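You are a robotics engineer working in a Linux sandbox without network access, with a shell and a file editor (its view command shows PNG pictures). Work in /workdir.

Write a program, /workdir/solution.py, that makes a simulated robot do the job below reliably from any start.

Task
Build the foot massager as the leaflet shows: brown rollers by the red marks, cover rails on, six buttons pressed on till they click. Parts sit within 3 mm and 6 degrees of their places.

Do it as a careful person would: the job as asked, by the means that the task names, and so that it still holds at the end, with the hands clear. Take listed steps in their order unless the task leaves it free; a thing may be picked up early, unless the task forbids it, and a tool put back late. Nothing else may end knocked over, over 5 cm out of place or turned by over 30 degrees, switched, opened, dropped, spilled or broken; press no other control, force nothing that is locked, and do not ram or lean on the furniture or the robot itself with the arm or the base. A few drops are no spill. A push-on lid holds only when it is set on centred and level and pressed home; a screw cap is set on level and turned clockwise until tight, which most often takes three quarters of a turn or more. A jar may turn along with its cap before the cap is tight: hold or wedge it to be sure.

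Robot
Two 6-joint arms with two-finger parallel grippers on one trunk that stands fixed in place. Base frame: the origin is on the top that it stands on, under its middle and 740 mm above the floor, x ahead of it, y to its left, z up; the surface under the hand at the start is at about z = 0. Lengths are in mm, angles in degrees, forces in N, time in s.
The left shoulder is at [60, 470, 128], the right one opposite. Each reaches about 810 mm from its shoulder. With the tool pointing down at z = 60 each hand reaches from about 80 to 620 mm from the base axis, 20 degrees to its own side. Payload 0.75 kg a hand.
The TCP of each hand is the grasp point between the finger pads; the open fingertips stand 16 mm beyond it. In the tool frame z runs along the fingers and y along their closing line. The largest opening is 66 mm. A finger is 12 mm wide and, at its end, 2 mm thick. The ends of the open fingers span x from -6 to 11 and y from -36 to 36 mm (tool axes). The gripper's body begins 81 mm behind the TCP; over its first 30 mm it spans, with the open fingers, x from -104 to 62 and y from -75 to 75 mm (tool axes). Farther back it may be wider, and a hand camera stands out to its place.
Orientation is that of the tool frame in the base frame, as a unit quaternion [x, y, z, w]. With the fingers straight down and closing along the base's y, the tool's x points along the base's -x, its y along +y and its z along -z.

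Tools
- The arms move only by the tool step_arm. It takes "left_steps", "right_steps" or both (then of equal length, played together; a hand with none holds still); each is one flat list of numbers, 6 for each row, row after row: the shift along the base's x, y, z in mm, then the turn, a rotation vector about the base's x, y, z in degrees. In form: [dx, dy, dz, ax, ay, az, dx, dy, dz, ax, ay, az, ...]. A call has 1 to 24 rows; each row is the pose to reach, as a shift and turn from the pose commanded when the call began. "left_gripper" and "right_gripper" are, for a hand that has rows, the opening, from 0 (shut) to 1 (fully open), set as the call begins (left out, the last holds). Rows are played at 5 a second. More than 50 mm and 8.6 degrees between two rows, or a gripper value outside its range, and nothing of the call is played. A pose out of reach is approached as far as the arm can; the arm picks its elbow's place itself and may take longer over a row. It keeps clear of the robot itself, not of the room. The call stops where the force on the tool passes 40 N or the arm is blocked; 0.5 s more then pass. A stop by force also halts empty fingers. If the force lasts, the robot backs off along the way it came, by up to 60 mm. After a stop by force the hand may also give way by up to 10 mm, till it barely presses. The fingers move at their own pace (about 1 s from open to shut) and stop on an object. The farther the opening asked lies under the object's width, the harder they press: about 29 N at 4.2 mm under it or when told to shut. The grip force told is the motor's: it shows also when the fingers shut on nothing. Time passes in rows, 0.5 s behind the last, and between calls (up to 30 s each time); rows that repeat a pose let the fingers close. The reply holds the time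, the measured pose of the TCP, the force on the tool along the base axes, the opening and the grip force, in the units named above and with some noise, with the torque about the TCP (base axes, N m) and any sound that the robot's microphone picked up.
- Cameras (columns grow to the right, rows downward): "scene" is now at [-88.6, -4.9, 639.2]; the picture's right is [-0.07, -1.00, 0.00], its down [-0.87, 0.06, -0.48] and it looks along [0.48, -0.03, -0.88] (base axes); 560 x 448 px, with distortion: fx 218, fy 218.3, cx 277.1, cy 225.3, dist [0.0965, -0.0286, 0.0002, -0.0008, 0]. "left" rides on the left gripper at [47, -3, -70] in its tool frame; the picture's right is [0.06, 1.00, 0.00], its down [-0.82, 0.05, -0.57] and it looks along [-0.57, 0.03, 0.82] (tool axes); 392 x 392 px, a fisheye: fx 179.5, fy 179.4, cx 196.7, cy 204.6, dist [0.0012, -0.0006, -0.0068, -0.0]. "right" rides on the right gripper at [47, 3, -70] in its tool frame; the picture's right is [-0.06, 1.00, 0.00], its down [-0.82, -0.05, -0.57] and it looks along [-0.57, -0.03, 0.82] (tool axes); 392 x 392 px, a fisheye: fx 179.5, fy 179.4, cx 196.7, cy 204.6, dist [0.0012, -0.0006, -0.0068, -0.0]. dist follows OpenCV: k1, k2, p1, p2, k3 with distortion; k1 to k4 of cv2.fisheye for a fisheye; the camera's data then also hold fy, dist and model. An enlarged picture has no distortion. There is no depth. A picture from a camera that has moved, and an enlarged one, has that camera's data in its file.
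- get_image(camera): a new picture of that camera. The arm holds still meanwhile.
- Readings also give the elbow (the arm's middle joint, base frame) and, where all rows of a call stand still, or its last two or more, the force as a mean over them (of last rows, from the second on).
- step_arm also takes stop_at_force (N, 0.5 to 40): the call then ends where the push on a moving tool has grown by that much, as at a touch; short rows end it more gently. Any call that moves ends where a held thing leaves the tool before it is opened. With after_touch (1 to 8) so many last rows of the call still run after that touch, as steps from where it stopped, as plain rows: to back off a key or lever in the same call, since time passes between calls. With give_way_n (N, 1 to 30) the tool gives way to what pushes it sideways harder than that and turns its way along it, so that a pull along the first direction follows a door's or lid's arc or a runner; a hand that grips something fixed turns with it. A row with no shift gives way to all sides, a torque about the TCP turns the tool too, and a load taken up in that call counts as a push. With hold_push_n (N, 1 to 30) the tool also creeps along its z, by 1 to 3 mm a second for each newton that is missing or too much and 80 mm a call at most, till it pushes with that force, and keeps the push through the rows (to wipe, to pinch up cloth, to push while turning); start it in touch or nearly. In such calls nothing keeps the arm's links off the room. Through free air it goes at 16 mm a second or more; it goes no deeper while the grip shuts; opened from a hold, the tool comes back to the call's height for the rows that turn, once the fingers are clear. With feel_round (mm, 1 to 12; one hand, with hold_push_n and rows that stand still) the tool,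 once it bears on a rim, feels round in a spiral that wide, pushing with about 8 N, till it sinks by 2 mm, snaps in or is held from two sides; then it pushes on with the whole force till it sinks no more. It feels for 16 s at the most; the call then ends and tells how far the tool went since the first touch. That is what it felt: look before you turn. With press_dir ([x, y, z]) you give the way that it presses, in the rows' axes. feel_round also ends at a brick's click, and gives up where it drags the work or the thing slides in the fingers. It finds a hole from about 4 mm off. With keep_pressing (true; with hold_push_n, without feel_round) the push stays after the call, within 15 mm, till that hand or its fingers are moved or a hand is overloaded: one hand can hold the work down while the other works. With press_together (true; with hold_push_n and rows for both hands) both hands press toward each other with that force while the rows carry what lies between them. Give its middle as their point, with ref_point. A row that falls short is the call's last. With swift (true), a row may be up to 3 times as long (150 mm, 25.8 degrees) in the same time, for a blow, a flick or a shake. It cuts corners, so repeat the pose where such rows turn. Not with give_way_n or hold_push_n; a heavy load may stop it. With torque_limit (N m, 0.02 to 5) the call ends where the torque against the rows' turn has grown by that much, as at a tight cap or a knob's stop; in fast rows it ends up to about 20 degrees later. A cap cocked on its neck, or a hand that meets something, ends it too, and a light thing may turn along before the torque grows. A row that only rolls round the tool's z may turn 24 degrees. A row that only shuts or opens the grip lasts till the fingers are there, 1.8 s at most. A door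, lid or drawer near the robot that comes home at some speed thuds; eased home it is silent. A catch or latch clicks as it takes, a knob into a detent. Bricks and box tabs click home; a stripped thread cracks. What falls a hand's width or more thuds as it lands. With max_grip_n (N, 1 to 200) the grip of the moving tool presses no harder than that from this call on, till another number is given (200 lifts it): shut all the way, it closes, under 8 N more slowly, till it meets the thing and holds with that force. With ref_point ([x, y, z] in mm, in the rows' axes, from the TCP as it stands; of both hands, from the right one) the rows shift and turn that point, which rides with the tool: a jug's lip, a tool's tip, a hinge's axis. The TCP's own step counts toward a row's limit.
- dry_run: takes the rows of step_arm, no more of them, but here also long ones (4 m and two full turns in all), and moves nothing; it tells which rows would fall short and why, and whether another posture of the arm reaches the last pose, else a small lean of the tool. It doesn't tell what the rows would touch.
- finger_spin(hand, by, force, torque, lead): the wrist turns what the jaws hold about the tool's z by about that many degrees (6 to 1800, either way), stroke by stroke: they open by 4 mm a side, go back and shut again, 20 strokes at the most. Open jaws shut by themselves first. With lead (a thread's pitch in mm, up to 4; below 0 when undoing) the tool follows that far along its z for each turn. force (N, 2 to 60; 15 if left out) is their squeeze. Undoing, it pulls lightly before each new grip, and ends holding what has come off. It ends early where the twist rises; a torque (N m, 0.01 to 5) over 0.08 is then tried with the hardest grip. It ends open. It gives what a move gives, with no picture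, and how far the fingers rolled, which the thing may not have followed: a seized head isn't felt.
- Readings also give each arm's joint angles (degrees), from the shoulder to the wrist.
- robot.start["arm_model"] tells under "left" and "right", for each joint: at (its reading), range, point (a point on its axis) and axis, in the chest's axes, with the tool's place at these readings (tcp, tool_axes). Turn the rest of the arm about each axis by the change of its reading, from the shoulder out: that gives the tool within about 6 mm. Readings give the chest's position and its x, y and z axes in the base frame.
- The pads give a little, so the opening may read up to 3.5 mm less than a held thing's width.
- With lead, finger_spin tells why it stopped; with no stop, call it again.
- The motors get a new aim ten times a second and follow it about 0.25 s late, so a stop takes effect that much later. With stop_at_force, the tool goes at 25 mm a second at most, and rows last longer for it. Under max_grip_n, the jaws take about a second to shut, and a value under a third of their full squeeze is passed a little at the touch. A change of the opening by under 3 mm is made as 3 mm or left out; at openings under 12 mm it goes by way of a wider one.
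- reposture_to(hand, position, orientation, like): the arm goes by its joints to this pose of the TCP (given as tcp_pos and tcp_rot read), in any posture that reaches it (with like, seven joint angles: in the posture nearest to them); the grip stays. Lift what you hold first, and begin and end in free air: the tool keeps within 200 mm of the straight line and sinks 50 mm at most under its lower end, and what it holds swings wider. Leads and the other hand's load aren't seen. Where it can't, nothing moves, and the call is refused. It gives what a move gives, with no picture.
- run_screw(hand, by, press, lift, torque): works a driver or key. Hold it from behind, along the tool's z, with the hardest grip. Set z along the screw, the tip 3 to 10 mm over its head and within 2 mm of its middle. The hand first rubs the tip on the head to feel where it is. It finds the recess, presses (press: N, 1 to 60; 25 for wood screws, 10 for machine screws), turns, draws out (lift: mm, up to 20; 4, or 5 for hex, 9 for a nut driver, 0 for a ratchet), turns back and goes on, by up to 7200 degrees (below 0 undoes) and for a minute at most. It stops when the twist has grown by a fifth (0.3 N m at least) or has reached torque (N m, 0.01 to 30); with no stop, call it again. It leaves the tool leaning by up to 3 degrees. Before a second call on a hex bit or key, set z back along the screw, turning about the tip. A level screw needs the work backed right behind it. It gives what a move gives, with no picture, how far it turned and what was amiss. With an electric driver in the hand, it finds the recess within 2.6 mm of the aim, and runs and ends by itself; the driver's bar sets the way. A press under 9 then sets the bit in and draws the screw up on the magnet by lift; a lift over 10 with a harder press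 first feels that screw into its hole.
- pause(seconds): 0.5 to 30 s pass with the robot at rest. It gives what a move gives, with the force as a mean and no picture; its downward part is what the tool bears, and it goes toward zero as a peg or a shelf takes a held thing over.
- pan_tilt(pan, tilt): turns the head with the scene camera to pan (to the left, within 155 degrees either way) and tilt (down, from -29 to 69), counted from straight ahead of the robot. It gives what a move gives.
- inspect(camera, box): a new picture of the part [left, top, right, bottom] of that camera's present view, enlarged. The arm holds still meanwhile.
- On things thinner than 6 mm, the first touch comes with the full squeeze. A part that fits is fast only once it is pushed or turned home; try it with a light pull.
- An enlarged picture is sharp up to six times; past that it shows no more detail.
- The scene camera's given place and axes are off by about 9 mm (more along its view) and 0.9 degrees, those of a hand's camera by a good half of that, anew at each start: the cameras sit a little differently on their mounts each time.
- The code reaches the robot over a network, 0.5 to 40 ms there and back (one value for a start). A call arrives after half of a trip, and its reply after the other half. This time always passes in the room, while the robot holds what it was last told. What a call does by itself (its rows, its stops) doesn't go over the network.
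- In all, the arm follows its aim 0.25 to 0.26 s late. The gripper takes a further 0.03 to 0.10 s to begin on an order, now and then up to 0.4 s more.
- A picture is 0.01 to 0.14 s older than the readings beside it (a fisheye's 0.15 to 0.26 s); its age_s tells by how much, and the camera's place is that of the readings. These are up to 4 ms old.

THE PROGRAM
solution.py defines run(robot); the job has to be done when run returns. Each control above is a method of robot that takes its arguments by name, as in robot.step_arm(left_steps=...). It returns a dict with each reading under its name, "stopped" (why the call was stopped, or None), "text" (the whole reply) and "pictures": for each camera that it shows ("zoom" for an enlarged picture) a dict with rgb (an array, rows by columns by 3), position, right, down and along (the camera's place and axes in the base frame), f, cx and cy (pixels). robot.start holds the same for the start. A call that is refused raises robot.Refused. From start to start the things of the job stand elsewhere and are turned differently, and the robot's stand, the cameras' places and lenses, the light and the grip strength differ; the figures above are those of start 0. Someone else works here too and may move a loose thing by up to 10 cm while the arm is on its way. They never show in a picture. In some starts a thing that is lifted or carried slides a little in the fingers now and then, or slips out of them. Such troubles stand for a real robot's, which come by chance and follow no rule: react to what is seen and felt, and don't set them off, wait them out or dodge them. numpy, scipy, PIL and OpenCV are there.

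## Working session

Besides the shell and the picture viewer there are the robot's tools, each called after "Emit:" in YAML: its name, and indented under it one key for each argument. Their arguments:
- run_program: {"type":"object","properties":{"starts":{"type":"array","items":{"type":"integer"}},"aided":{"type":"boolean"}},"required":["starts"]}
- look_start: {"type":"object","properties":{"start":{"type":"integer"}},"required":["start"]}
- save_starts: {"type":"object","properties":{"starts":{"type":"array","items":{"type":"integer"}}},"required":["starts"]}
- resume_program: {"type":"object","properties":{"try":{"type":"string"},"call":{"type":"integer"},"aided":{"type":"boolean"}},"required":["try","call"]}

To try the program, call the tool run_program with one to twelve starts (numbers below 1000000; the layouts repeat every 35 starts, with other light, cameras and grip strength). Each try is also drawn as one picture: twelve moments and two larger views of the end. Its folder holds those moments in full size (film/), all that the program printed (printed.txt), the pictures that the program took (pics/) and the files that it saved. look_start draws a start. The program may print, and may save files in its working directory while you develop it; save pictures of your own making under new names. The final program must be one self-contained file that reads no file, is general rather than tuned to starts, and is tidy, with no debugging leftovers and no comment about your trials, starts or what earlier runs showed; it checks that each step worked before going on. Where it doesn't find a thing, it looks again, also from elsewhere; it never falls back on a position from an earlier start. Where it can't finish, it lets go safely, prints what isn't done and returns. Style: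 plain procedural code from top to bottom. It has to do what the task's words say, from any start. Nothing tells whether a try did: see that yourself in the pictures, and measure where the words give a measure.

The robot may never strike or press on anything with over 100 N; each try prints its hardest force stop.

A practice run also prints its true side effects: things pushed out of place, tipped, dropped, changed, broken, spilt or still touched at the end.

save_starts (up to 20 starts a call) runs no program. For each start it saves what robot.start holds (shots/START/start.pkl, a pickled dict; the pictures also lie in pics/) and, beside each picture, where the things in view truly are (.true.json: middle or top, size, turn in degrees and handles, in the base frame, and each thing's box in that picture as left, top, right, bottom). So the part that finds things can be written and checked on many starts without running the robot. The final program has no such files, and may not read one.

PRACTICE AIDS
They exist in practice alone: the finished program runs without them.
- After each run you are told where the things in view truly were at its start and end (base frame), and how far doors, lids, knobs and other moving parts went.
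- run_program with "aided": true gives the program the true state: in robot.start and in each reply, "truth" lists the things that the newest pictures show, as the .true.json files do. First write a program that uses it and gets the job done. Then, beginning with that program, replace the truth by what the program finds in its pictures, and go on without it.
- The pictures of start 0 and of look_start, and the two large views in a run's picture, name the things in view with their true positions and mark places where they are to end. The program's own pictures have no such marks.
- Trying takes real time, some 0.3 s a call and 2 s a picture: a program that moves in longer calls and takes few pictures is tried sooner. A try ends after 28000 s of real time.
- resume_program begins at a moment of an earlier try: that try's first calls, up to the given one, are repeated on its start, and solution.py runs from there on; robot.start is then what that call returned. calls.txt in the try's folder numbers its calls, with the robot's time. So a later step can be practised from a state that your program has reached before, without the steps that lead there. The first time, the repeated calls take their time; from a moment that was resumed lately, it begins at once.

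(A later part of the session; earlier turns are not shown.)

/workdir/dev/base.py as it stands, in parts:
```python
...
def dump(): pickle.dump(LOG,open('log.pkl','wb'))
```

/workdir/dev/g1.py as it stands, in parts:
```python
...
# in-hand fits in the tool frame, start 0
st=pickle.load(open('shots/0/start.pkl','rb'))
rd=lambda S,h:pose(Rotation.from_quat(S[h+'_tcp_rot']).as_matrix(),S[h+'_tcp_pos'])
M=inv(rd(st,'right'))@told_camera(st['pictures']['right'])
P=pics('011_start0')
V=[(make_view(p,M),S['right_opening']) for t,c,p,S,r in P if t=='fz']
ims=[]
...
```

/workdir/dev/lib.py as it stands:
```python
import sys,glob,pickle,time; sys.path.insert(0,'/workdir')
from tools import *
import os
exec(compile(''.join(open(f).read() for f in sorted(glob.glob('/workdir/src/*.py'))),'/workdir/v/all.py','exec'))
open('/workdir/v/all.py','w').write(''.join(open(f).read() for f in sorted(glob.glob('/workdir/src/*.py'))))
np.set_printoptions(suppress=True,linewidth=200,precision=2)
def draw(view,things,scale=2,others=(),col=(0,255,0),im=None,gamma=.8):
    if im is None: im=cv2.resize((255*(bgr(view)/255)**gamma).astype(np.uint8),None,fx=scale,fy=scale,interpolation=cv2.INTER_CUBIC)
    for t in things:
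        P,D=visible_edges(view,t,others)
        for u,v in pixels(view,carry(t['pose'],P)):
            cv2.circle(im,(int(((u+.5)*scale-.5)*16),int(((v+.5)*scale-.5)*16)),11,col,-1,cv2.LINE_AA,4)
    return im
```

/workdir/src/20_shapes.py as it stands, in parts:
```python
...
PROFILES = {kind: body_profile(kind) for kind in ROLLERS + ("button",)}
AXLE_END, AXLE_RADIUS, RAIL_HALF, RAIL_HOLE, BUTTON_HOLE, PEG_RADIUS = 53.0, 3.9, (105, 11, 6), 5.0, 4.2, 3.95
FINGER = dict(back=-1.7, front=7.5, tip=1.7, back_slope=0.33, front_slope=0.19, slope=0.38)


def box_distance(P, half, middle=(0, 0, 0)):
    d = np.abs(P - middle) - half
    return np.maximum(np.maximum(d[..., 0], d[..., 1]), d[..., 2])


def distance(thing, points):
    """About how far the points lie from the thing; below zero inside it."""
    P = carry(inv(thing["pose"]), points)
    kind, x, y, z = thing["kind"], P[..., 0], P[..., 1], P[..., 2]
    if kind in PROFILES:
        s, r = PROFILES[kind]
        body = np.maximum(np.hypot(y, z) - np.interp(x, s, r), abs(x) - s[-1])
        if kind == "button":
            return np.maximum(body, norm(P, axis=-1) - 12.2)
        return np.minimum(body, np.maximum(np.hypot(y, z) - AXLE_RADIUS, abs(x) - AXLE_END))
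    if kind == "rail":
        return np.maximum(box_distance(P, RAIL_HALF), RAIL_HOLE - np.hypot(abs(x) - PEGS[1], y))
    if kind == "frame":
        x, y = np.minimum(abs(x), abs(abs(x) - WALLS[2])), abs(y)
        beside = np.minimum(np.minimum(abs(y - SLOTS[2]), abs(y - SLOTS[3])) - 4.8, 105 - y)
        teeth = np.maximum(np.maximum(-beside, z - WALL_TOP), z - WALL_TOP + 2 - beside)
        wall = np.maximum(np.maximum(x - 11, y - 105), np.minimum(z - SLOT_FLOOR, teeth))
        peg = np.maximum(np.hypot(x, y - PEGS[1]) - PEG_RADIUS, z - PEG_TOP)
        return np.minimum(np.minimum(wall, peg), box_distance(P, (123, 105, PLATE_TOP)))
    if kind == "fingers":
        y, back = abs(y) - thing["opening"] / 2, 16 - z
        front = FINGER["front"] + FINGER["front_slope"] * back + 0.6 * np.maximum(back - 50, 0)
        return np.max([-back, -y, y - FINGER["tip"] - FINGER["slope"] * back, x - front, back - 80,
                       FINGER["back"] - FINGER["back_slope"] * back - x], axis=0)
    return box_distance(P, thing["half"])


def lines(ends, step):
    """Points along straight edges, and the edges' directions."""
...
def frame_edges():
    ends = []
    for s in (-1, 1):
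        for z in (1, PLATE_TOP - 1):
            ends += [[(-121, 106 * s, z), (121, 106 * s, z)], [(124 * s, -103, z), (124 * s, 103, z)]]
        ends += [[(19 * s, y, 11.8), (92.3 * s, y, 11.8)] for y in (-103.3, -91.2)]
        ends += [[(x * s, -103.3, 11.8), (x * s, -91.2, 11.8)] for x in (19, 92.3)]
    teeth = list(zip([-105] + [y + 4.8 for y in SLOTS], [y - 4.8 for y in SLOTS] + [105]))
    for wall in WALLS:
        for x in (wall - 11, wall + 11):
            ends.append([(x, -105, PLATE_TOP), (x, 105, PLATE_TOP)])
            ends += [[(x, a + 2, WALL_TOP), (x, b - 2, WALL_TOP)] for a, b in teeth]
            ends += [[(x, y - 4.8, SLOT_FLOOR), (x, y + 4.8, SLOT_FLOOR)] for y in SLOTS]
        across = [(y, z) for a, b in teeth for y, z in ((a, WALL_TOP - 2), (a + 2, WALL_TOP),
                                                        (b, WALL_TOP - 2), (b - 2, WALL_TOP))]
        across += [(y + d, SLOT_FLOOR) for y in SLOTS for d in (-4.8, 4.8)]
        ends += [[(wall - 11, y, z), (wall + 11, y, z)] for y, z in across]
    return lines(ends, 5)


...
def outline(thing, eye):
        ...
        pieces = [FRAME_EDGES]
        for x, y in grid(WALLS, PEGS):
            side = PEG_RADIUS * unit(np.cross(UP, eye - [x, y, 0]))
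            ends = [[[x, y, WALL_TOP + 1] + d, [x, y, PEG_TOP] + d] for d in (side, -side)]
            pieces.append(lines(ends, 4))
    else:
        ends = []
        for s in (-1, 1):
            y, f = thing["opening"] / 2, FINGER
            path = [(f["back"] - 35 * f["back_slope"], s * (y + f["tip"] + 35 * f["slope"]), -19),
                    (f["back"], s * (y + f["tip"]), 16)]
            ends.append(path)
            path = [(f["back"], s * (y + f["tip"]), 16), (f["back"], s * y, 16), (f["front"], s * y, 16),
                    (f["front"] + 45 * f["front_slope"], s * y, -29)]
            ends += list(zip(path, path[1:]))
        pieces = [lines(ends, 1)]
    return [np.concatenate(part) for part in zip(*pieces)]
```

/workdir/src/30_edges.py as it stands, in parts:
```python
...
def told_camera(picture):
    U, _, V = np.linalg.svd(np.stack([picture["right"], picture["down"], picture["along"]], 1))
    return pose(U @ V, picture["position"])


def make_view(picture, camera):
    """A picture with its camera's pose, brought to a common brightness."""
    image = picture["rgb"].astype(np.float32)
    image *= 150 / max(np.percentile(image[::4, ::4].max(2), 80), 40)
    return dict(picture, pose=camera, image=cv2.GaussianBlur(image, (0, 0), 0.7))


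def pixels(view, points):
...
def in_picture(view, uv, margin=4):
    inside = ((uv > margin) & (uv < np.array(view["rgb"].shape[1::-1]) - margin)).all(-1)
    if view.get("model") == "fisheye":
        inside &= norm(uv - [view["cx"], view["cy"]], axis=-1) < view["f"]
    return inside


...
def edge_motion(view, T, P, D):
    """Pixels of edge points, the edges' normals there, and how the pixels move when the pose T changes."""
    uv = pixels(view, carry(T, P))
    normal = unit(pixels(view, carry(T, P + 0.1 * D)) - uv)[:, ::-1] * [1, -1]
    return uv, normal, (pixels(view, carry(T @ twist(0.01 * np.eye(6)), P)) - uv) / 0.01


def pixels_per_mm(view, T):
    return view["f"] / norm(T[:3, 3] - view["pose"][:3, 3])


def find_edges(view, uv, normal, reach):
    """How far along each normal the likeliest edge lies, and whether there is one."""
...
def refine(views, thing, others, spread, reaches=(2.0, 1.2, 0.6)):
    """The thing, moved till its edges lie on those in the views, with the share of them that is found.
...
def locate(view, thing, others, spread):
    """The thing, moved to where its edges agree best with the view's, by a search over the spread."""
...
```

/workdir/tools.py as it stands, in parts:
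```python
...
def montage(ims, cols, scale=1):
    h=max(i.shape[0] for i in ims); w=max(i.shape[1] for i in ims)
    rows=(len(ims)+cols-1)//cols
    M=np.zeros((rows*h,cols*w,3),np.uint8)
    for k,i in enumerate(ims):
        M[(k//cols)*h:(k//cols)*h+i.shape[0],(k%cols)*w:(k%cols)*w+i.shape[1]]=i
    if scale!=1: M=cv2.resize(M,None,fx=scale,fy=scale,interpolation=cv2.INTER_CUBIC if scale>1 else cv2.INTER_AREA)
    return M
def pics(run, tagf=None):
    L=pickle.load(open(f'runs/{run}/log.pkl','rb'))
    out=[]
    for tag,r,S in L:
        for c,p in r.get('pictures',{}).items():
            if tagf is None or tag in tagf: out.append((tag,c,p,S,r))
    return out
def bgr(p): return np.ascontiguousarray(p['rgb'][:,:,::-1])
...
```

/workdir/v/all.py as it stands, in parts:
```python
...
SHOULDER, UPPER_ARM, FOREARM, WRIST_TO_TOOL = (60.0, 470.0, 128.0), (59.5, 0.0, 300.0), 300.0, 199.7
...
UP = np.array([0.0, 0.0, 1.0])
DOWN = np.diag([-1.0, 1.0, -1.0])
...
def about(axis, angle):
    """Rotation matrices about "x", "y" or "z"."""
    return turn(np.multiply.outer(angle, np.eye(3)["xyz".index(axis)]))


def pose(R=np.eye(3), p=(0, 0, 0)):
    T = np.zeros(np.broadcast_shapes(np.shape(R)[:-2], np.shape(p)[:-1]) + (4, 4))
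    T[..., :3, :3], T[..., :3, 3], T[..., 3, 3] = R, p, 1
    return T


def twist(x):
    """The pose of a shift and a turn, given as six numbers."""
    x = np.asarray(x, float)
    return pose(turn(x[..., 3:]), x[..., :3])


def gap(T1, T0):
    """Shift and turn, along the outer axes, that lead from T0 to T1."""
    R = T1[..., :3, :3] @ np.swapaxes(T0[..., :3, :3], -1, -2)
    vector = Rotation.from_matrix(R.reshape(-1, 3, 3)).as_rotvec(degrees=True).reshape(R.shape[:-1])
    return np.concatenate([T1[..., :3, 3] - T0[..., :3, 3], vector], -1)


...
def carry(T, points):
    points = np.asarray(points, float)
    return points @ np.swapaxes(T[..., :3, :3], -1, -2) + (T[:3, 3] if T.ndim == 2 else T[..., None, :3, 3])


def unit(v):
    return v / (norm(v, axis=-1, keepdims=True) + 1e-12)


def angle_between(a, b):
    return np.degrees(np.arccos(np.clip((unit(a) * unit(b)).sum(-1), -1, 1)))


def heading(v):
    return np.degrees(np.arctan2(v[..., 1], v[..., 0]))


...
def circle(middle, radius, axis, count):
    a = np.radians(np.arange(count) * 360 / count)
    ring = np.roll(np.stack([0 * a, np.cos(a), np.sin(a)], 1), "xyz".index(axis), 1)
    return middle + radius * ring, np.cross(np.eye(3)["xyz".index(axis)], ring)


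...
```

View /workdir/v/a.png

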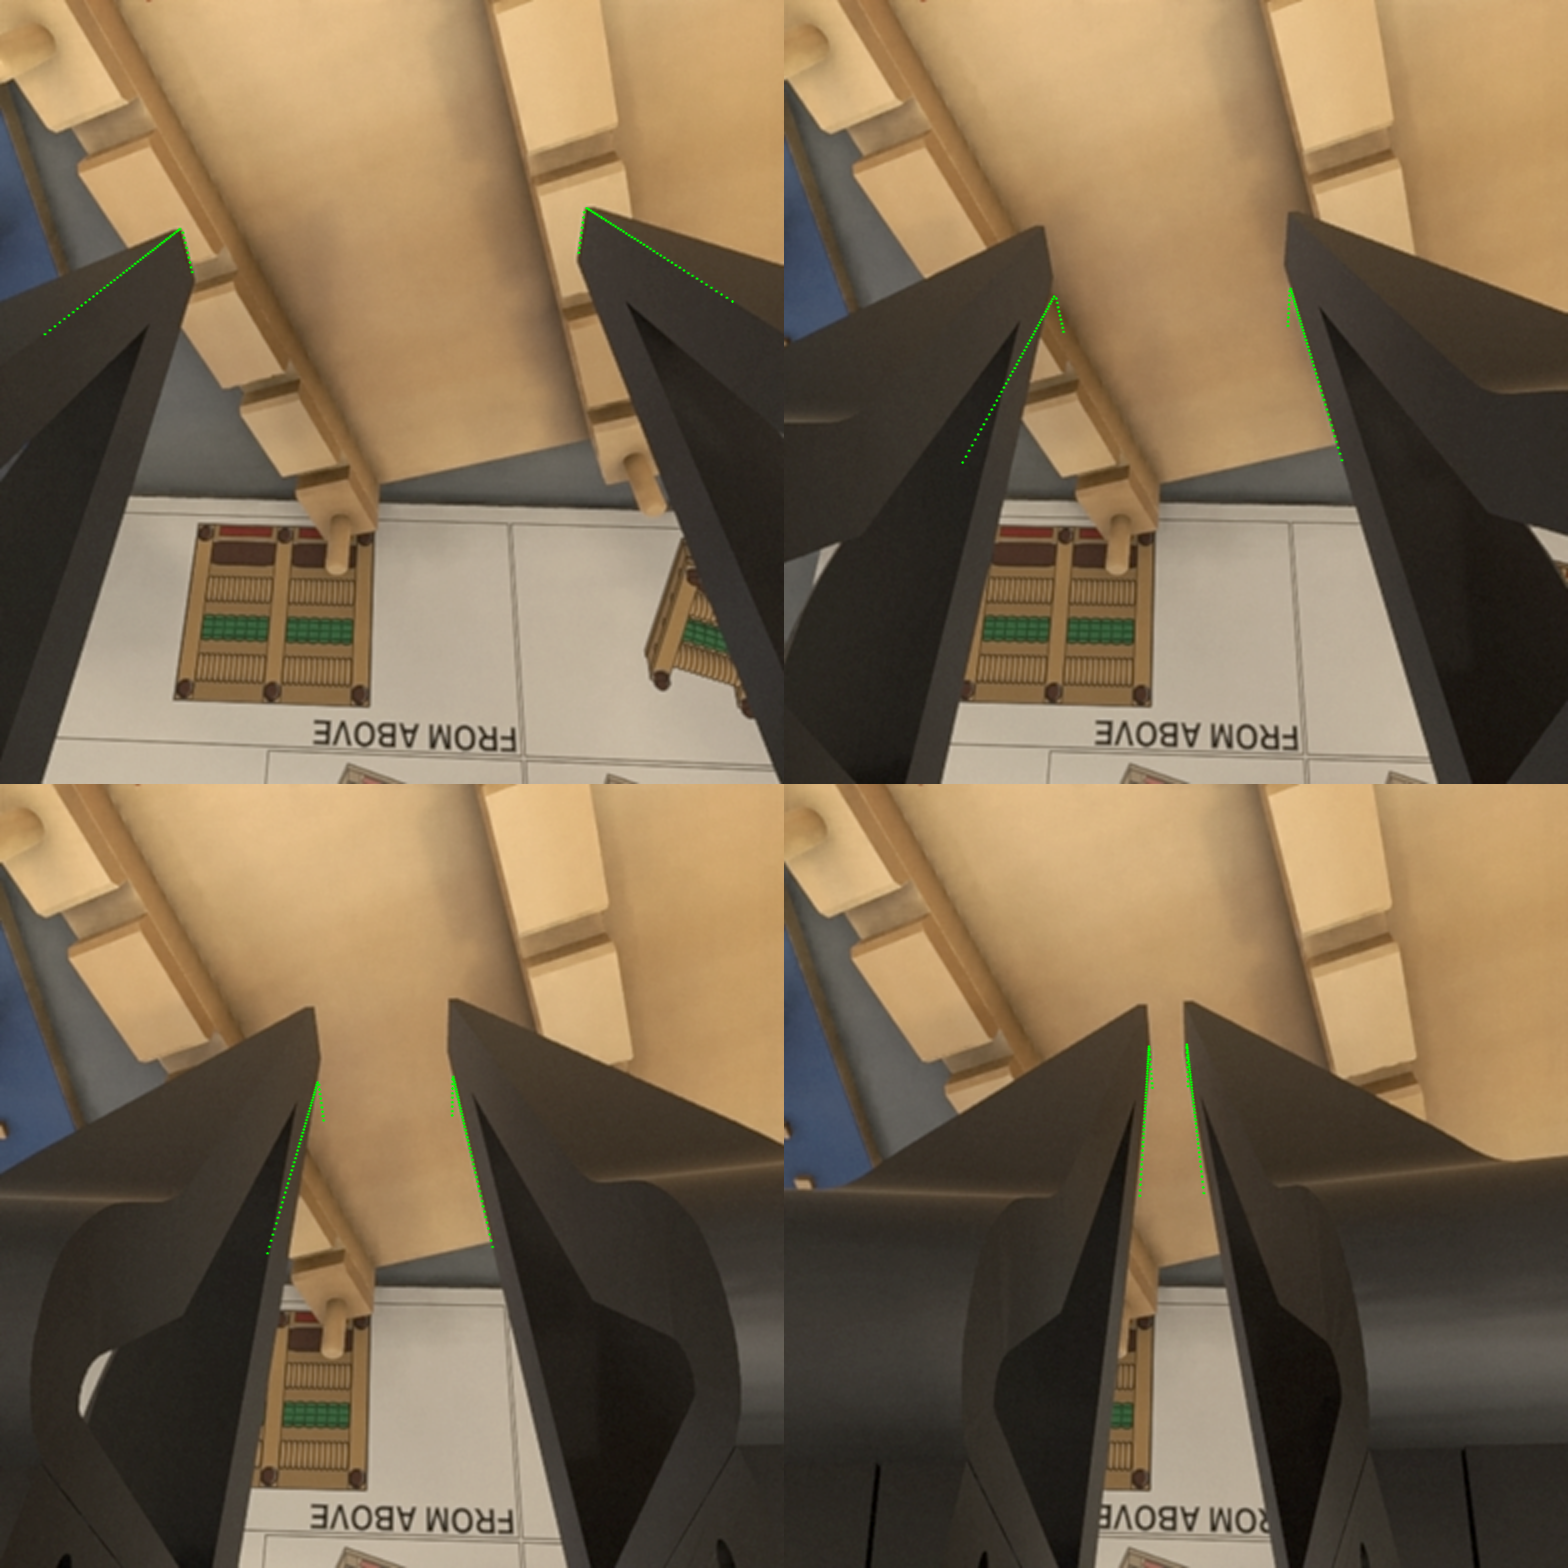

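```bash
cd /workdir && python - <<'E'
s=open('src/20_shapes.py').read()
a=s.index("        ends = []\n        for s in (-1, 1):\n            y, f = thing"); b=s.index("    return [np.concatenate(part) for part in zip(*pieces)]")
s=s[:a]+'''        y, f = thing["opening"] / 2, FINGER
        path = np.array([(f["front"] + 30 * f["front_slope"], y + f["tip"] + 30 * f["slope"], -14),
                         (f["front"], y + f["tip"], 16), (f["front"], y, 16), (f["back"], y, 16),
                         (f["back"] - 45 * f["back_slope"], y, -29)])
        pieces = [lines(list(zip(side, side[1:])), 0.8) for side in (path, path * [1, -1, 1])]
'''+s[b:]
open('src/20_shapes.py','w').write(s)
E
cat > src/40_arm.py <<'E'
# ---------------------------------------------------------------- the arms

def forward(arm, q):
    """The tool's pose, the wrist and the elbow at the joint angles q."""
    upper = about("z", q[..., 0]) @ about("y", q[..., 1])
    elbow, fore = arm["shoulder"] + upper @ UPPER_ARM, upper @ about("y", q[..., 2])
    wrist = elbow + FOREARM * fore[..., 2]
    R = fore @ about("z", q[..., 3]) @ about("y", q[..., 4]) @ about("z", q[..., 5])
    return pose(R, wrist + WRIST_TO_TOOL * R[..., 2]), wrist, elbow


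def inverse(arm, T):
    """The joint angles for the tool's pose T. Out of reach, the arm is stretched straight towards it."""
    d = T[..., :3, 3] - WRIST_TO_TOOL * T[..., :3, 2] - arm["shoulder"]
    upper, kink = norm(UPPER_ARM), np.degrees(np.arctan2(UPPER_ARM[0], UPPER_ARM[2]))
    bend = np.arccos(np.clip(((d * d).sum(-1) - upper ** 2 - FOREARM ** 2) / (2 * upper * FOREARM), -1, 1))
    lean = angle_between(d, UP) - np.degrees(np.arctan2(FOREARM * np.sin(bend), upper + FOREARM * np.cos(bend)))
    fore = about("z", heading(d)) @ about("y", lean + np.degrees(bend))
    M = np.swapaxes(fore, -1, -2) @ T[..., :3, :3]
    return np.stack([heading(d), lean - kink, np.degrees(bend) + kink, heading(M[..., 2]),
                     angle_between(M[..., 2], UP), heading(M[..., 2, :] * [-1, 1, 1])], -1)


def read_tool(reply, hand):
    return pose(Rotation.from_quat(reply[hand + "_tcp_rot"]).as_matrix(), reply[hand + "_tcp_pos"])


def make_arm(start, hand):
    side = 1 if hand == "left" else -1
    arm = {"hand": hand, "side": side, "shoulder": np.multiply(SHOULDER, [1, side, 1]), "offsets": np.zeros(6),
           "told mount": inv(read_tool(start, hand)) @ told_camera(start["pictures"][hand]),
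           "opening": start[hand + "_opening"], "lag": np.zeros(6), "held": None}
    arm.update(mount=arm["told mount"], q=inverse(arm, read_tool(start, hand)))
    return arm


def tool_pose(arm, q=None):
    """Where the tool truly is at the joint readings q."""
    return forward(arm, (arm["q"] if q is None else q) + arm["offsets"])[0]


def fingers(arm, tool=None):
    return {"kind": "fingers", "pose": tool_pose(arm) if tool is None else tool, "opening": arm["opening"]}


E
cat > dev/g2.py <<'E'
from lib import *
D=pickle.load(open('v/cal.pkl','rb'))
out=[]
for s,(st,F,o) in D.items():
    P=pics(f'009_start{s}')
    for h in('left','right'):
        a=make_arm(st,h); obs=[(inverse(a,Cr@inv(a['told mount'])),T) for hh,T,Cr,S,sc,e,n in o if hh==h and sc>.33]
        q=np.array([x[0] for x in obs]); T=np.array([x[1] for x in obs]); K=pose(p=[0,0,100])
        def res(x):
            C=forward(a,q+x[9:])[0]@a['told mount']@twist(x[3:9]); Fx=F@twist([x[0],x[1],0,0,0,x[2]])
            return np.r_[(gap(Fx@inv(T)@K,C@K)*[1,1,1,3,3,3]).ravel(),x[:3],x[3:6]/10,x[6:9]/.7,x[9:]/5]
        r=least_squares(res,np.zeros(15),loss='soft_l1',f_scale=.7); M=a['told mount']@twist(r.x[3:9])
        V=[(make_view(p,M),S[h+'_opening'],t) for t,c,p,S,rr in P if t in('fzoom','fing') and np.linalg.norm(np.array(p['position'])-S[h+'_tcp_pos'])<100]
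        print(s,h,r.x[3:],[(v[1],v[2],v[0].get('model')) for v in V])
        out.append((s,h,M,V))
pickle.dump(out,open('v/fing.pkl','wb'))
E
python dev/g2.py
```

```text
4 left [ 1.12 -1.35 -3.17 -0.13 -0.01  0.05 -0.91 -0.06  0.04  1.76 -0.51  3.5 ] [(39.9, 'fing', 'fisheye'), (20.1, 'fing', 'fisheye')]
4 right [ 4.39 -0.23 -2.48  0.13  0.21  0.15 -0.93  0.55 -0.49  0.37  2.74  1.08] [(39.9, 'fing', 'fisheye'), (20.1, 'fing', 'fisheye')]
5 left [ 5.49  2.2  -1.74 -0.48 -0.27 -0.17 -0.18  0.46 -0.39  2.01  1.57  1.34] [(40.0, 'fing', 'fisheye'), (20.0, 'fing', 'fisheye')]
5 right [ 0.19 -0.48 -4.61  0.08  0.12  0.1   0.24 -0.05 -0.17 -0.86 -0.19  0.8 ] [(40.0, 'fing', 'fisheye'), (20.0, 'fing', 'fisheye')]
12 left [-2.86  1.83  5.61 -0.21 -0.93 -0.29 -0.44  0.    0.27  0.22 -1.01  2.11] [(40.0, 'fing', 'fisheye'), (20.0, 'fing', 'fisheye')]
12 right [ 4.88  0.27 -3.71 -0.23  0.08  0.01  0.02 -0.71  0.85  1.56 -1.87 -0.92] [(40.0, 'fing', 'fisheye'), (20.0, 'fing', 'fisheye')]
26 left [-2.99  0.13  5.43 -0.44 -0.1  -0.08 -1.8   0.33  0.17  3.2  -1.88 -0.81] [(40.0, 'fing', 'fisheye'), (20.0, 'fing', 'fisheye')]
26 right [ 3.48 -3.67 -4.88  0.07 -0.32 -0.27 -1.1  -0.22  0.1   2.72  0.49 -1.39] [(40.0, 'fing', 'fisheye'), (20.0, 'fing', 'fisheye')]
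27 left [-6.05 -2.78  1.49  0.26 -0.05  0.    0.55 -0.23 -0.09 -2.7  -1.01  0.5 ] [(40.1, 'fing', 'fisheye'), (19.9, 'fing', 'fisheye')]
27 right [ 5.51  4.58 -2.03  0.02  0.47  0.17  0.7  -0.24  0.28 -0.58 -2.3  -2.95] [(40.1, 'fing', 'fisheye'), (19.9, 'fing', 'fisheye')]
31 left [ -1.51   1.82 -10.22   0.53  -0.05  -0.06  -1.32   0.3    0.02   3.17  -1.55  -1.17] [(40.0, 'fing', 'fisheye'), (20.0, 'fing', 'fisheye')]
31 right [-1.04 -2.05  4.47 -0.44  0.19  0.08 -0.16 -0.01 -0.08 -0.51  0.79 -2.96] [(40.0, 'fing', 'fisheye'), (20.0, 'fing', 'fisheye')]
```

```bash
cd /workdir && cat > dev/g3.py <<'E'
from lib import *
out=pickle.load(open('v/fing.pkl','rb'))
st=pickle.load(open('shots/0/start.pkl','rb'))
M=inv(read_tool(st,'right'))@told_camera(st['pictures']['right'])
out.append((0,'right',M,[(make_view(p,M),S['right_opening'],t) for t,c,p,S,r in pics('011_start0') if t=='fz']))
names=['back','front','tip','back_slope','front_slope','slope']
def pts(g,o):
    y=o/2+g['dy']
    path=np.array([(g['front']+30*g['front_slope'],y+g['tip']+30*g['slope'],g['z']-30),(g['front'],y+g['tip'],g['z']),(g['front'],y,g['z']),(g['back'],y,g['z']),(g['back']-45*g['back_slope'],y+g['dy2'],g['z']-45)])
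    P=[];D=[]
    for side in(path,path*[1,-1,1]):
        for a,b,n in zip(side,side[1:],(30,1,8,40)):
            P.append(a+np.outer(np.arange(1,n+1)/(n+1),b-a)); D.append(np.tile(unit(b-a),(n,1)))
    return np.concatenate(P),np.concatenate(D)
g=dict(FINGER,dy=0,z=16,dy2=0); names+=['dy','z','dy2']
X=np.zeros((len(out),6))
f=locate(out[-1][3][1][0],dict(kind='fingers',pose=np.eye(4),opening=40),[],[4,4,4,.5,.5,.5]); X[-1]=gap(f['pose'],np.eye(4)); print(X[-1])
for reach in(3,3,2,1.5,1,1,.7):
    obs=[]
    for k,(s,h,M,V) in enumerate(out):
        for v,o,t in V:
            P,D=pts(g,o); T=twist(X[k]); uv,n,_=edge_motion(v,T,P,D); off,ok=find_edges(v,uv,n,max(2,reach*pixels_per_mm(v,T))); obs.append((k,v,o,uv+off[:,None]*n,n,ok&in_picture(v,uv)))
    def res(x):
        gg=dict(zip(names,x)); Y=x[len(names):].reshape(-1,6); r=[]
        for k,v,o,q,n,ok in obs: r.append(((pixels(v,carry(twist(Y[k]),pts(gg,o)[0]))-q)*n).sum(1)[ok])
        w=np.tile([.7,.7,.7,2,2,1.],(len(Y),1)); w[-1]*=.3; w[-1,:3]=.01
        return np.r_[np.concatenate(r),(Y*w*.3).ravel(),(gg['front_slope']-.19)*10,(gg['back_slope']-.33)*10]
    r=least_squares(res,np.r_[[g[n] for n in names],X.ravel()],loss='cauchy',f_scale=max(.3,reach/3),max_nfev=8)
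    g=dict(zip(names,r.x)); X=r.x[len(names):].reshape(-1,6); print({k:round(float(v),3) for k,v in g.items()},np.median(abs(r.fun)))
print(X)
ims=[]
for k,v,o,q,n,ok in [obs[i] for i in(0,7,-3,-1)]:
    im=cv2.resize(bgr(v),None,fx=2,fy=2,interpolation=cv2.INTER_CUBIC)
    for u,w in pixels(v,carry(twist(X[k]),pts(g,o)[0])): cv2.circle(im,(int((u*2+.5)*16),int((w*2+.5)*16)),12,(0,255,0),-1,cv2.LINE_AA,4)
    ims.append(im[150:650])
cv2.imwrite('v/a.png',montage(ims,2))
E
time python dev/g3.py
```

```text
[-4.06  1.23 -0.64 -0.6  -0.66  0.08]
{'back': -1.849, 'front': 7.641, 'tip': 1.724, 'back_slope': 0.202, 'front_slope': 0.229, 'slope': 0.371, 'dy': 0.325, 'z': 16.504, 'dy2': 1.39} 0.6866432036675565
{'back': -2.547, 'front': 7.732, 'tip': 1.69, 'back_slope': 0.307, 'front_slope': 0.182, 'slope': 0.468, 'dy': 0.122, 'z': 16.352, 'dy2': 3.809} 0.2066337864085755
{'back': -1.342, 'front': 8.644, 'tip': 1.623, 'back_slope': 0.362, 'front_slope': 0.191, 'slope': 0.454, 'dy': -0.08, 'z': 14.213, 'dy2': 4.541} 0.09696231417869658
{'back': -1.342, 'front': 8.649, 'tip': 1.615, 'back_slope': 0.363, 'front_slope': 0.19, 'slope': 0.457, 'dy': -0.081, 'z': 14.204, 'dy2': 4.555} 0.09080520055997718
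{'back': -1.354, 'front': 8.632, 'tip': 1.635, 'back_slope': 0.363, 'front_slope': 0.19, 'slope': 0.457, 'dy': -0.08, 'z': 14.231, 'dy2': 4.555} 0.08820480685400385
{'back': -1.351, 'front': 8.636, 'tip': 1.635, 'back_slope': 0.363, 'front_slope': 0.19, 'slope': 0.457, 'dy': -0.081, 'z': 14.224, 'dy2': 4.557} 0.08848855541466225
{'back': -1.355, 'front': 8.63, 'tip': 1.643, 'back_slope': 0.363, 'front_slope': 0.19, 'slope': 0.457, 'dy': -0.081, 'z': 14.231, 'dy2': 4.555} 0.08753010950430792
[[-0.26 -0.97 -0.4   0.27 -0.04  0.64]
 [-0.43  0.86 -1.52 -0.1   0.11  0.52]
 [ 0.42 -0.09  0.91  0.24 -0.08  0.51]
 [ 0.11  0.66 -0.09 -0.2   0.1  -0.11]
 [-0.55  1.1   0.56  0.16 -0.07  0.64]
 [-0.53 -0.2   0.38 -0.22 -0.16  0.37]
 [-0.9   0.26 -0.99  0.22  0.08 -0.02]
 [ 0.41  0.05 -0.31 -0.13 -0.02 -0.75]
 [ 0.88 -0.86  0.53  0.17 -0.12  0.33]
 [ 0.89  0.98  0.59 -0.13  0.09 -0.21]
 [ 0.41 -0.04  0.17  0.25 -0.08  0.16]
 [-0.31  1.25 -0.57 -0.23  0.01 -0.56]
 [-7.35  1.42  5.8  -0.18  0.09 -0.06]]
real	0m21.021s
user	0m24.371s
sys	0m0.158s
```

View /workdir/v/a.png

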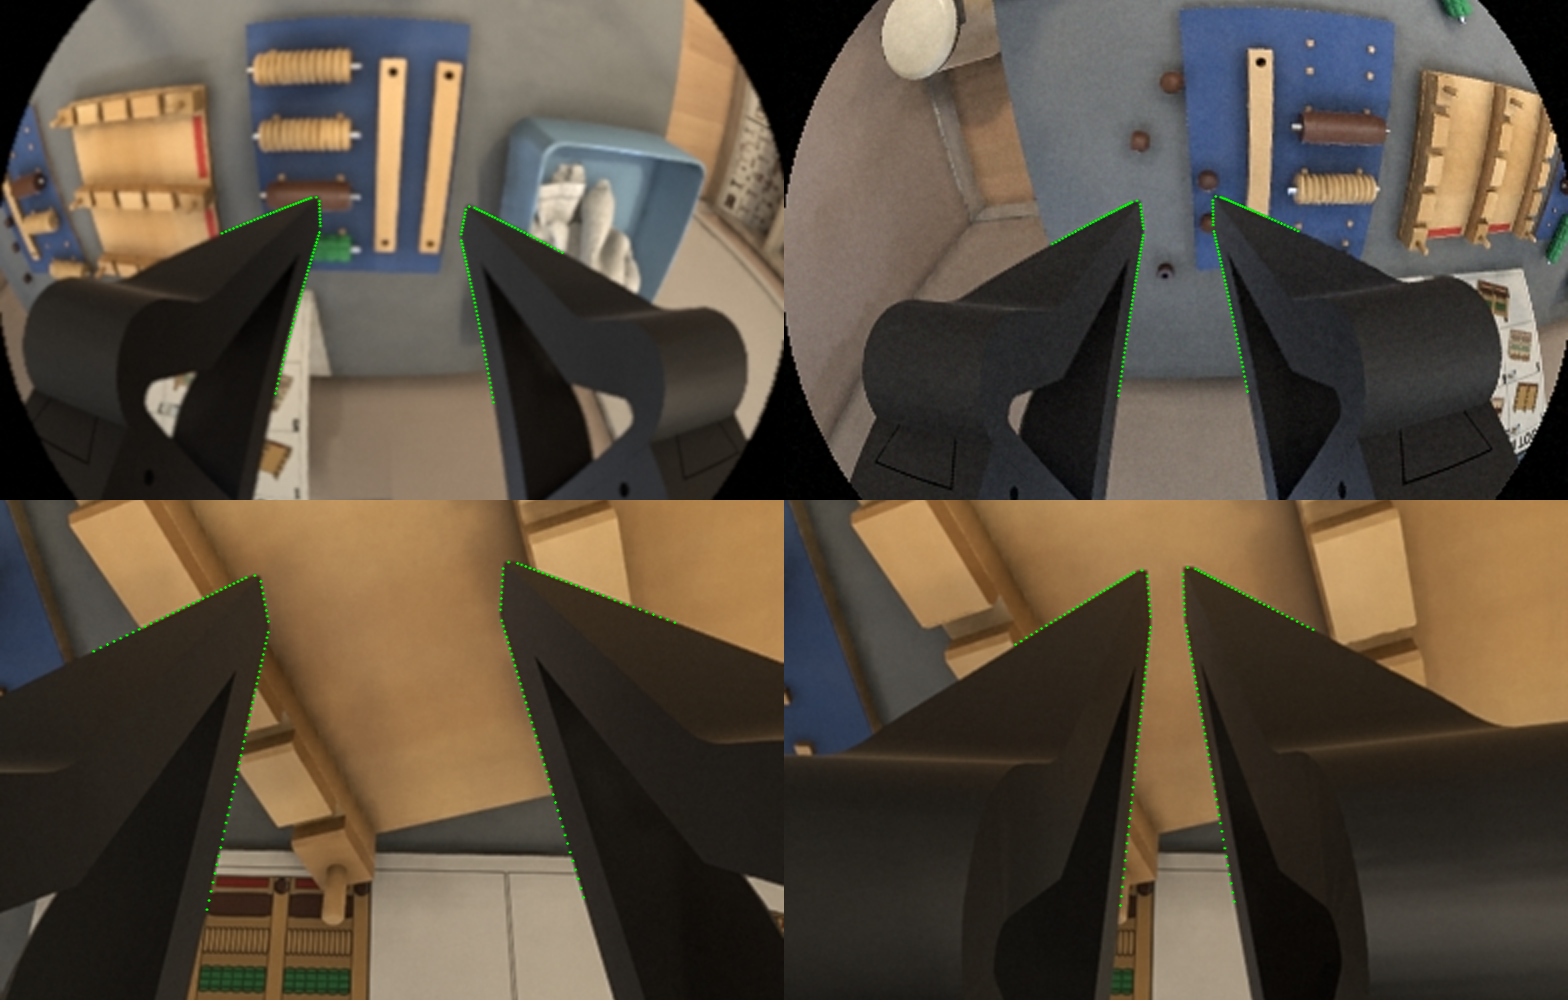

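```bash
cd /workdir && python - <<'E'
s=open('src/20_shapes.py').read()
s=s.replace('FINGER = dict(back=-1.7, front=7.5, tip=1.7, back_slope=0.33, front_slope=0.19, slope=0.38)\n','''

def finger_section(back):
    """The span of a finger in the tool's x, and outwards from the opening, so far behind its tip."""
    return -1.35 - 0.363 * back, 8.63 + 0.19 * back + 0.7 * np.maximum(back - 45, 0), 0.1 * back, 1.6 + 0.457 * back
''')
s=s.replace("(105, 11, 6), 5.0, 4.2, 3.95\n","(105, 11, 6), 5.0, 4.2, 3.95\nFINGERTIP = 14.2\n")
a=s.index('        y, back = abs(y) - thing["opening"] / 2'); b=s.index('    return box_distance(P, thing["half"])')
s=s[:a]+'''        y, back = abs(y) - thing["opening"] / 2, FINGERTIP - z
        x0, x1, y0, y1 = finger_section(back)
        return np.max([-back, back - 80, x0 - x, x - x1, y0 - y, y - y1], axis=0)
'''+s[b:]
a=s.index('        y, f = thing["opening"] / 2, FINGER'); b=s.index("        pieces = [lines(list(zip(side")
s=s[:a]+'''        tip, outer, inner = finger_section(0), finger_section(30), finger_section(45)
        path = np.array([(outer[1], outer[3], -30), (tip[1], tip[3], 0), (tip[1], tip[2], 0), (tip[0], tip[2], 0),
                         (inner[0], inner[2], -45)]) + [0, thing["opening"] / 2, FINGERTIP]
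'''+s[b:]
open('src/20_shapes.py','w').write(s)
E
cat > dev/g4.py <<'E'
from lib import *
out=pickle.load(open('v/fing.pkl','rb'))
for s,h,M,V in out:
    st=pickle.load(open(f'shots/{s}/start.pkl','rb')); M0=inv(read_tool(st,h))@told_camera(st['pictures'][h])
    for v,o,t in V+[(make_view(st['pictures'][h],M0),66,0)]:
        v['pose']=M0
        f=locate(v,dict(kind='fingers',pose=np.eye(4),opening=o),[],[5,5,5,.5,.5,.5]); f=refine([v],f,[],[3,3,3,.5,.5,.7])
        print(s,h,o,'%.2f %.2f'%(f['agreement'],f['share']),gap(M@inv(inv(f['pose'])@M0),np.eye(4)),end=' | ')
    print()
E
python dev/g4.py
```

```text
4 left 39.9 0.88 1.00 [-0.37 -1.03  0.    0.1  -0.    0.38] | 4 left 20.1 0.89 0.98 [-0.52 -0.98  0.06  0.04 -0.16  0.37] | 4 left 66 0.88 0.99 [-0.48 -0.99  0.2   0.18 -0.29  0.33] | 
4 right 39.9 0.89 0.99 [-0.48  0.81 -1.27 -0.22 -0.02  0.41] | 4 right 20.1 0.88 0.97 [-1.    0.72 -0.18 -0.17  0.1   0.18] | 4 right 66 0.88 0.99 [-0.53  0.8  -1.11 -0.14  0.15  0.56] | 
5 left 40.0 0.86 0.97 [ 0.29 -0.1   1.32  0.18 -0.22  0.42] | 5 left 20.0 0.89 1.00 [ 0.2  -0.08  1.32  0.23 -0.32  0.57] | 5 left 66 0.89 0.99 [ 0.36 -0.03  1.13  0.24 -0.21  0.43] | 
5 right 40.0 0.92 1.00 [ 0.    0.64  0.18 -0.24  0.1  -0.12] | 5 right 20.0 0.90 1.00 [-0.1   0.66  0.43 -0.16  0.02 -0.11] | 5 right 66 0.94 0.99 [ 0.01  0.66  0.24 -0.1  -0.01  0.02] | 
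12 left 40.0 0.90 1.00 [-0.65  1.13  0.89  0.26 -0.14  0.69] | 12 left 20.0 0.91 0.99 [-0.78  1.16  1.11  0.27 -0.23  0.85] | 12 left 66 0.87 0.98 [-0.64  1.16  0.86  0.23 -0.21  0.63] | 
12 right 40.0 0.92 0.97 [-0.61 -0.24  0.66 -0.28 -0.2   0.3 ] | 12 right 20.0 0.93 1.00 [-0.82 -0.26  1.05 -0.21 -0.25  0.28] | 12 right 66 0.95 1.00 [-0.57 -0.23  0.49 -0.3  -0.18  0.39] | 
26 left 40.0 0.91 0.98 [-1.03  0.32 -0.66  0.2  -0.08  0.02] | 26 left 20.0 0.90 1.00 [-1.09  0.27 -0.58  0.25 -0.19  0.03] | 26 left 66 0.86 0.99 [-1.09  0.32 -0.41  0.17 -0.11 -0.11] | 
26 right 40.0 0.90 0.95 [ 0.18  0.08  0.15  0.12 -0.18 -0.47] | 26 right 20.0 0.89 0.96 [ 0.5   0.19 -0.48  0.27  0.12  0.03] | 26 right 66 0.90 0.98 [ 0.09  0.06  0.42 -0.   -0.16 -0.6 ] | 
27 left 40.1 0.84 1.00 [ 0.66 -0.81  1.03  0.16 -0.12  0.3 ] | 27 left 19.9 0.86 0.98 [ 1.2  -0.98 -0.21  0.14  0.07  0.16] | 27 left 66 0.76 0.99 [ 0.82 -0.8   0.73  0.13  0.04  0.32] | 
27 right 40.1 0.87 1.00 [ 0.75  0.97  0.94 -0.25  0.05 -0.23] | 27 right 19.9 0.81 0.93 [ 0.98  0.98  0.38 -0.27 -0.03 -0.41] | 27 right 66 0.87 0.98 [ 0.86  1.02  0.74 -0.1  -0.06 -0.15] | 
31 left 40.0 0.90 0.98 [ 0.33 -0.02  0.47  0.29  0.09  0.15] | 31 left 20.0 0.92 0.93 [ 0.3  -0.01  0.49  0.18  0.11  0.23] | 31 left 66 0.88 0.99 [ 0.36 -0.01  0.36  0.24 -0.08  0.  ] | 
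31 right 40.0 0.91 0.97 [-0.51  1.21 -0.08 -0.17 -0.23 -0.53] | 31 right 20.0 0.92 1.00 [-0.47  1.27 -0.25 -0.26 -0.25 -0.58] | 31 right 66 0.95 1.00 [-0.42  1.24 -0.25 -0.25 -0.08 -0.41] | 
```

```bash
cd /workdir && cat > dev/g5.py <<'E'
from lib import *
st=pickle.load(open('shots/0/start.pkl','rb'))
M0=inv(read_tool(st,'right'))@told_camera(st['pictures']['right'])
P=pics('011_start0')
v=[make_view(p,M0) for t,c,p,S,r in P if t=='fz'][1]
f=refine([v],locate(v,dict(kind='fingers',pose=np.eye(4),opening=40),[],[5,5,5,.5,.5,.5]),[],[3,3,3,.5,.5,.7]); M=inv(f['pose'])@M0; print(gap(M,M0),f['share'])
pickle.dump(M,open('v/M0.pkl','wb'))
ims=[];O=[]
for name,z in(('smooth',5),('ribbed',4),('green',4),('rail',10),('button',9)):
    Q=[(p,S) for t,c,p,S,r in P if t==name][-2:]
    V=[make_view(p,M) for p,S in Q]; fg=dict(kind='fingers',pose=np.eye(4),opening=Q[0][1]['right_opening'])
    R=DOWN if name!='button' else about('y',90)
    t=dict(kind=name,pose=pose(R,[0,0,z]))
    if name=='smooth': t['pose']=t['pose']@twist([0,0,0,0,-25,0])
    t0=time.time()
    for k in range(2): t=locate(V[name=='button'],t,[fg],[6,1,4,1,8,1] if name!='button' else [3,1,4,0.1,5,5])
    t=refine(V,t,[fg],[5,2,5,3,10,3] if name!='button' else [3,1,4,1,5,5])
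    print(name,t['agreement'],t['share'],t['pose'][:3,3],gap(t['pose'],pose(R))[3:],time.time()-t0)
    ims.append(draw(V[1],[t],1.6,[fg])); O.append((V,t,fg))
ims.append(draw(O[3][0][0],[O[3][1]],1.6,[fg]))
cv2.imwrite('v/a.png',montage(ims,3)); pickle.dump(O,open('v/inhand.pkl','wb'))
E
python dev/g5.py
```

```text
[ 7.49 -0.8  -6.18  0.28  0.01  0.21] 0.9782608695652174
smooth 0.30116576333708256 0.30141843971631205 [-4.31 -4.45 -5.65] [ -0.17 -20.9    2.68] 0.0954737663269043
ribbed 0.5655553341960236 0.4757834757834758 [-3.32 -0.22 -3.1 ] [ 0.64 -1.4   1.64] 0.0938577651977539
green 0.5925301174333062 0.6074950690335306 [-0.06 -0.23  3.4 ] [-0.13 -0.66  4.  ] 0.08821868896484375
rail 0.9048242976644767 0.871900826446281 [-11.95  -0.84   5.65] [ 0.57 -1.49  2.64] 0.08196330070495605
button 0.6613259349933244 0.81875 [2.28 0.15 2.31] [-2.56 -1.28  0.05] 0.05841469764709473
```

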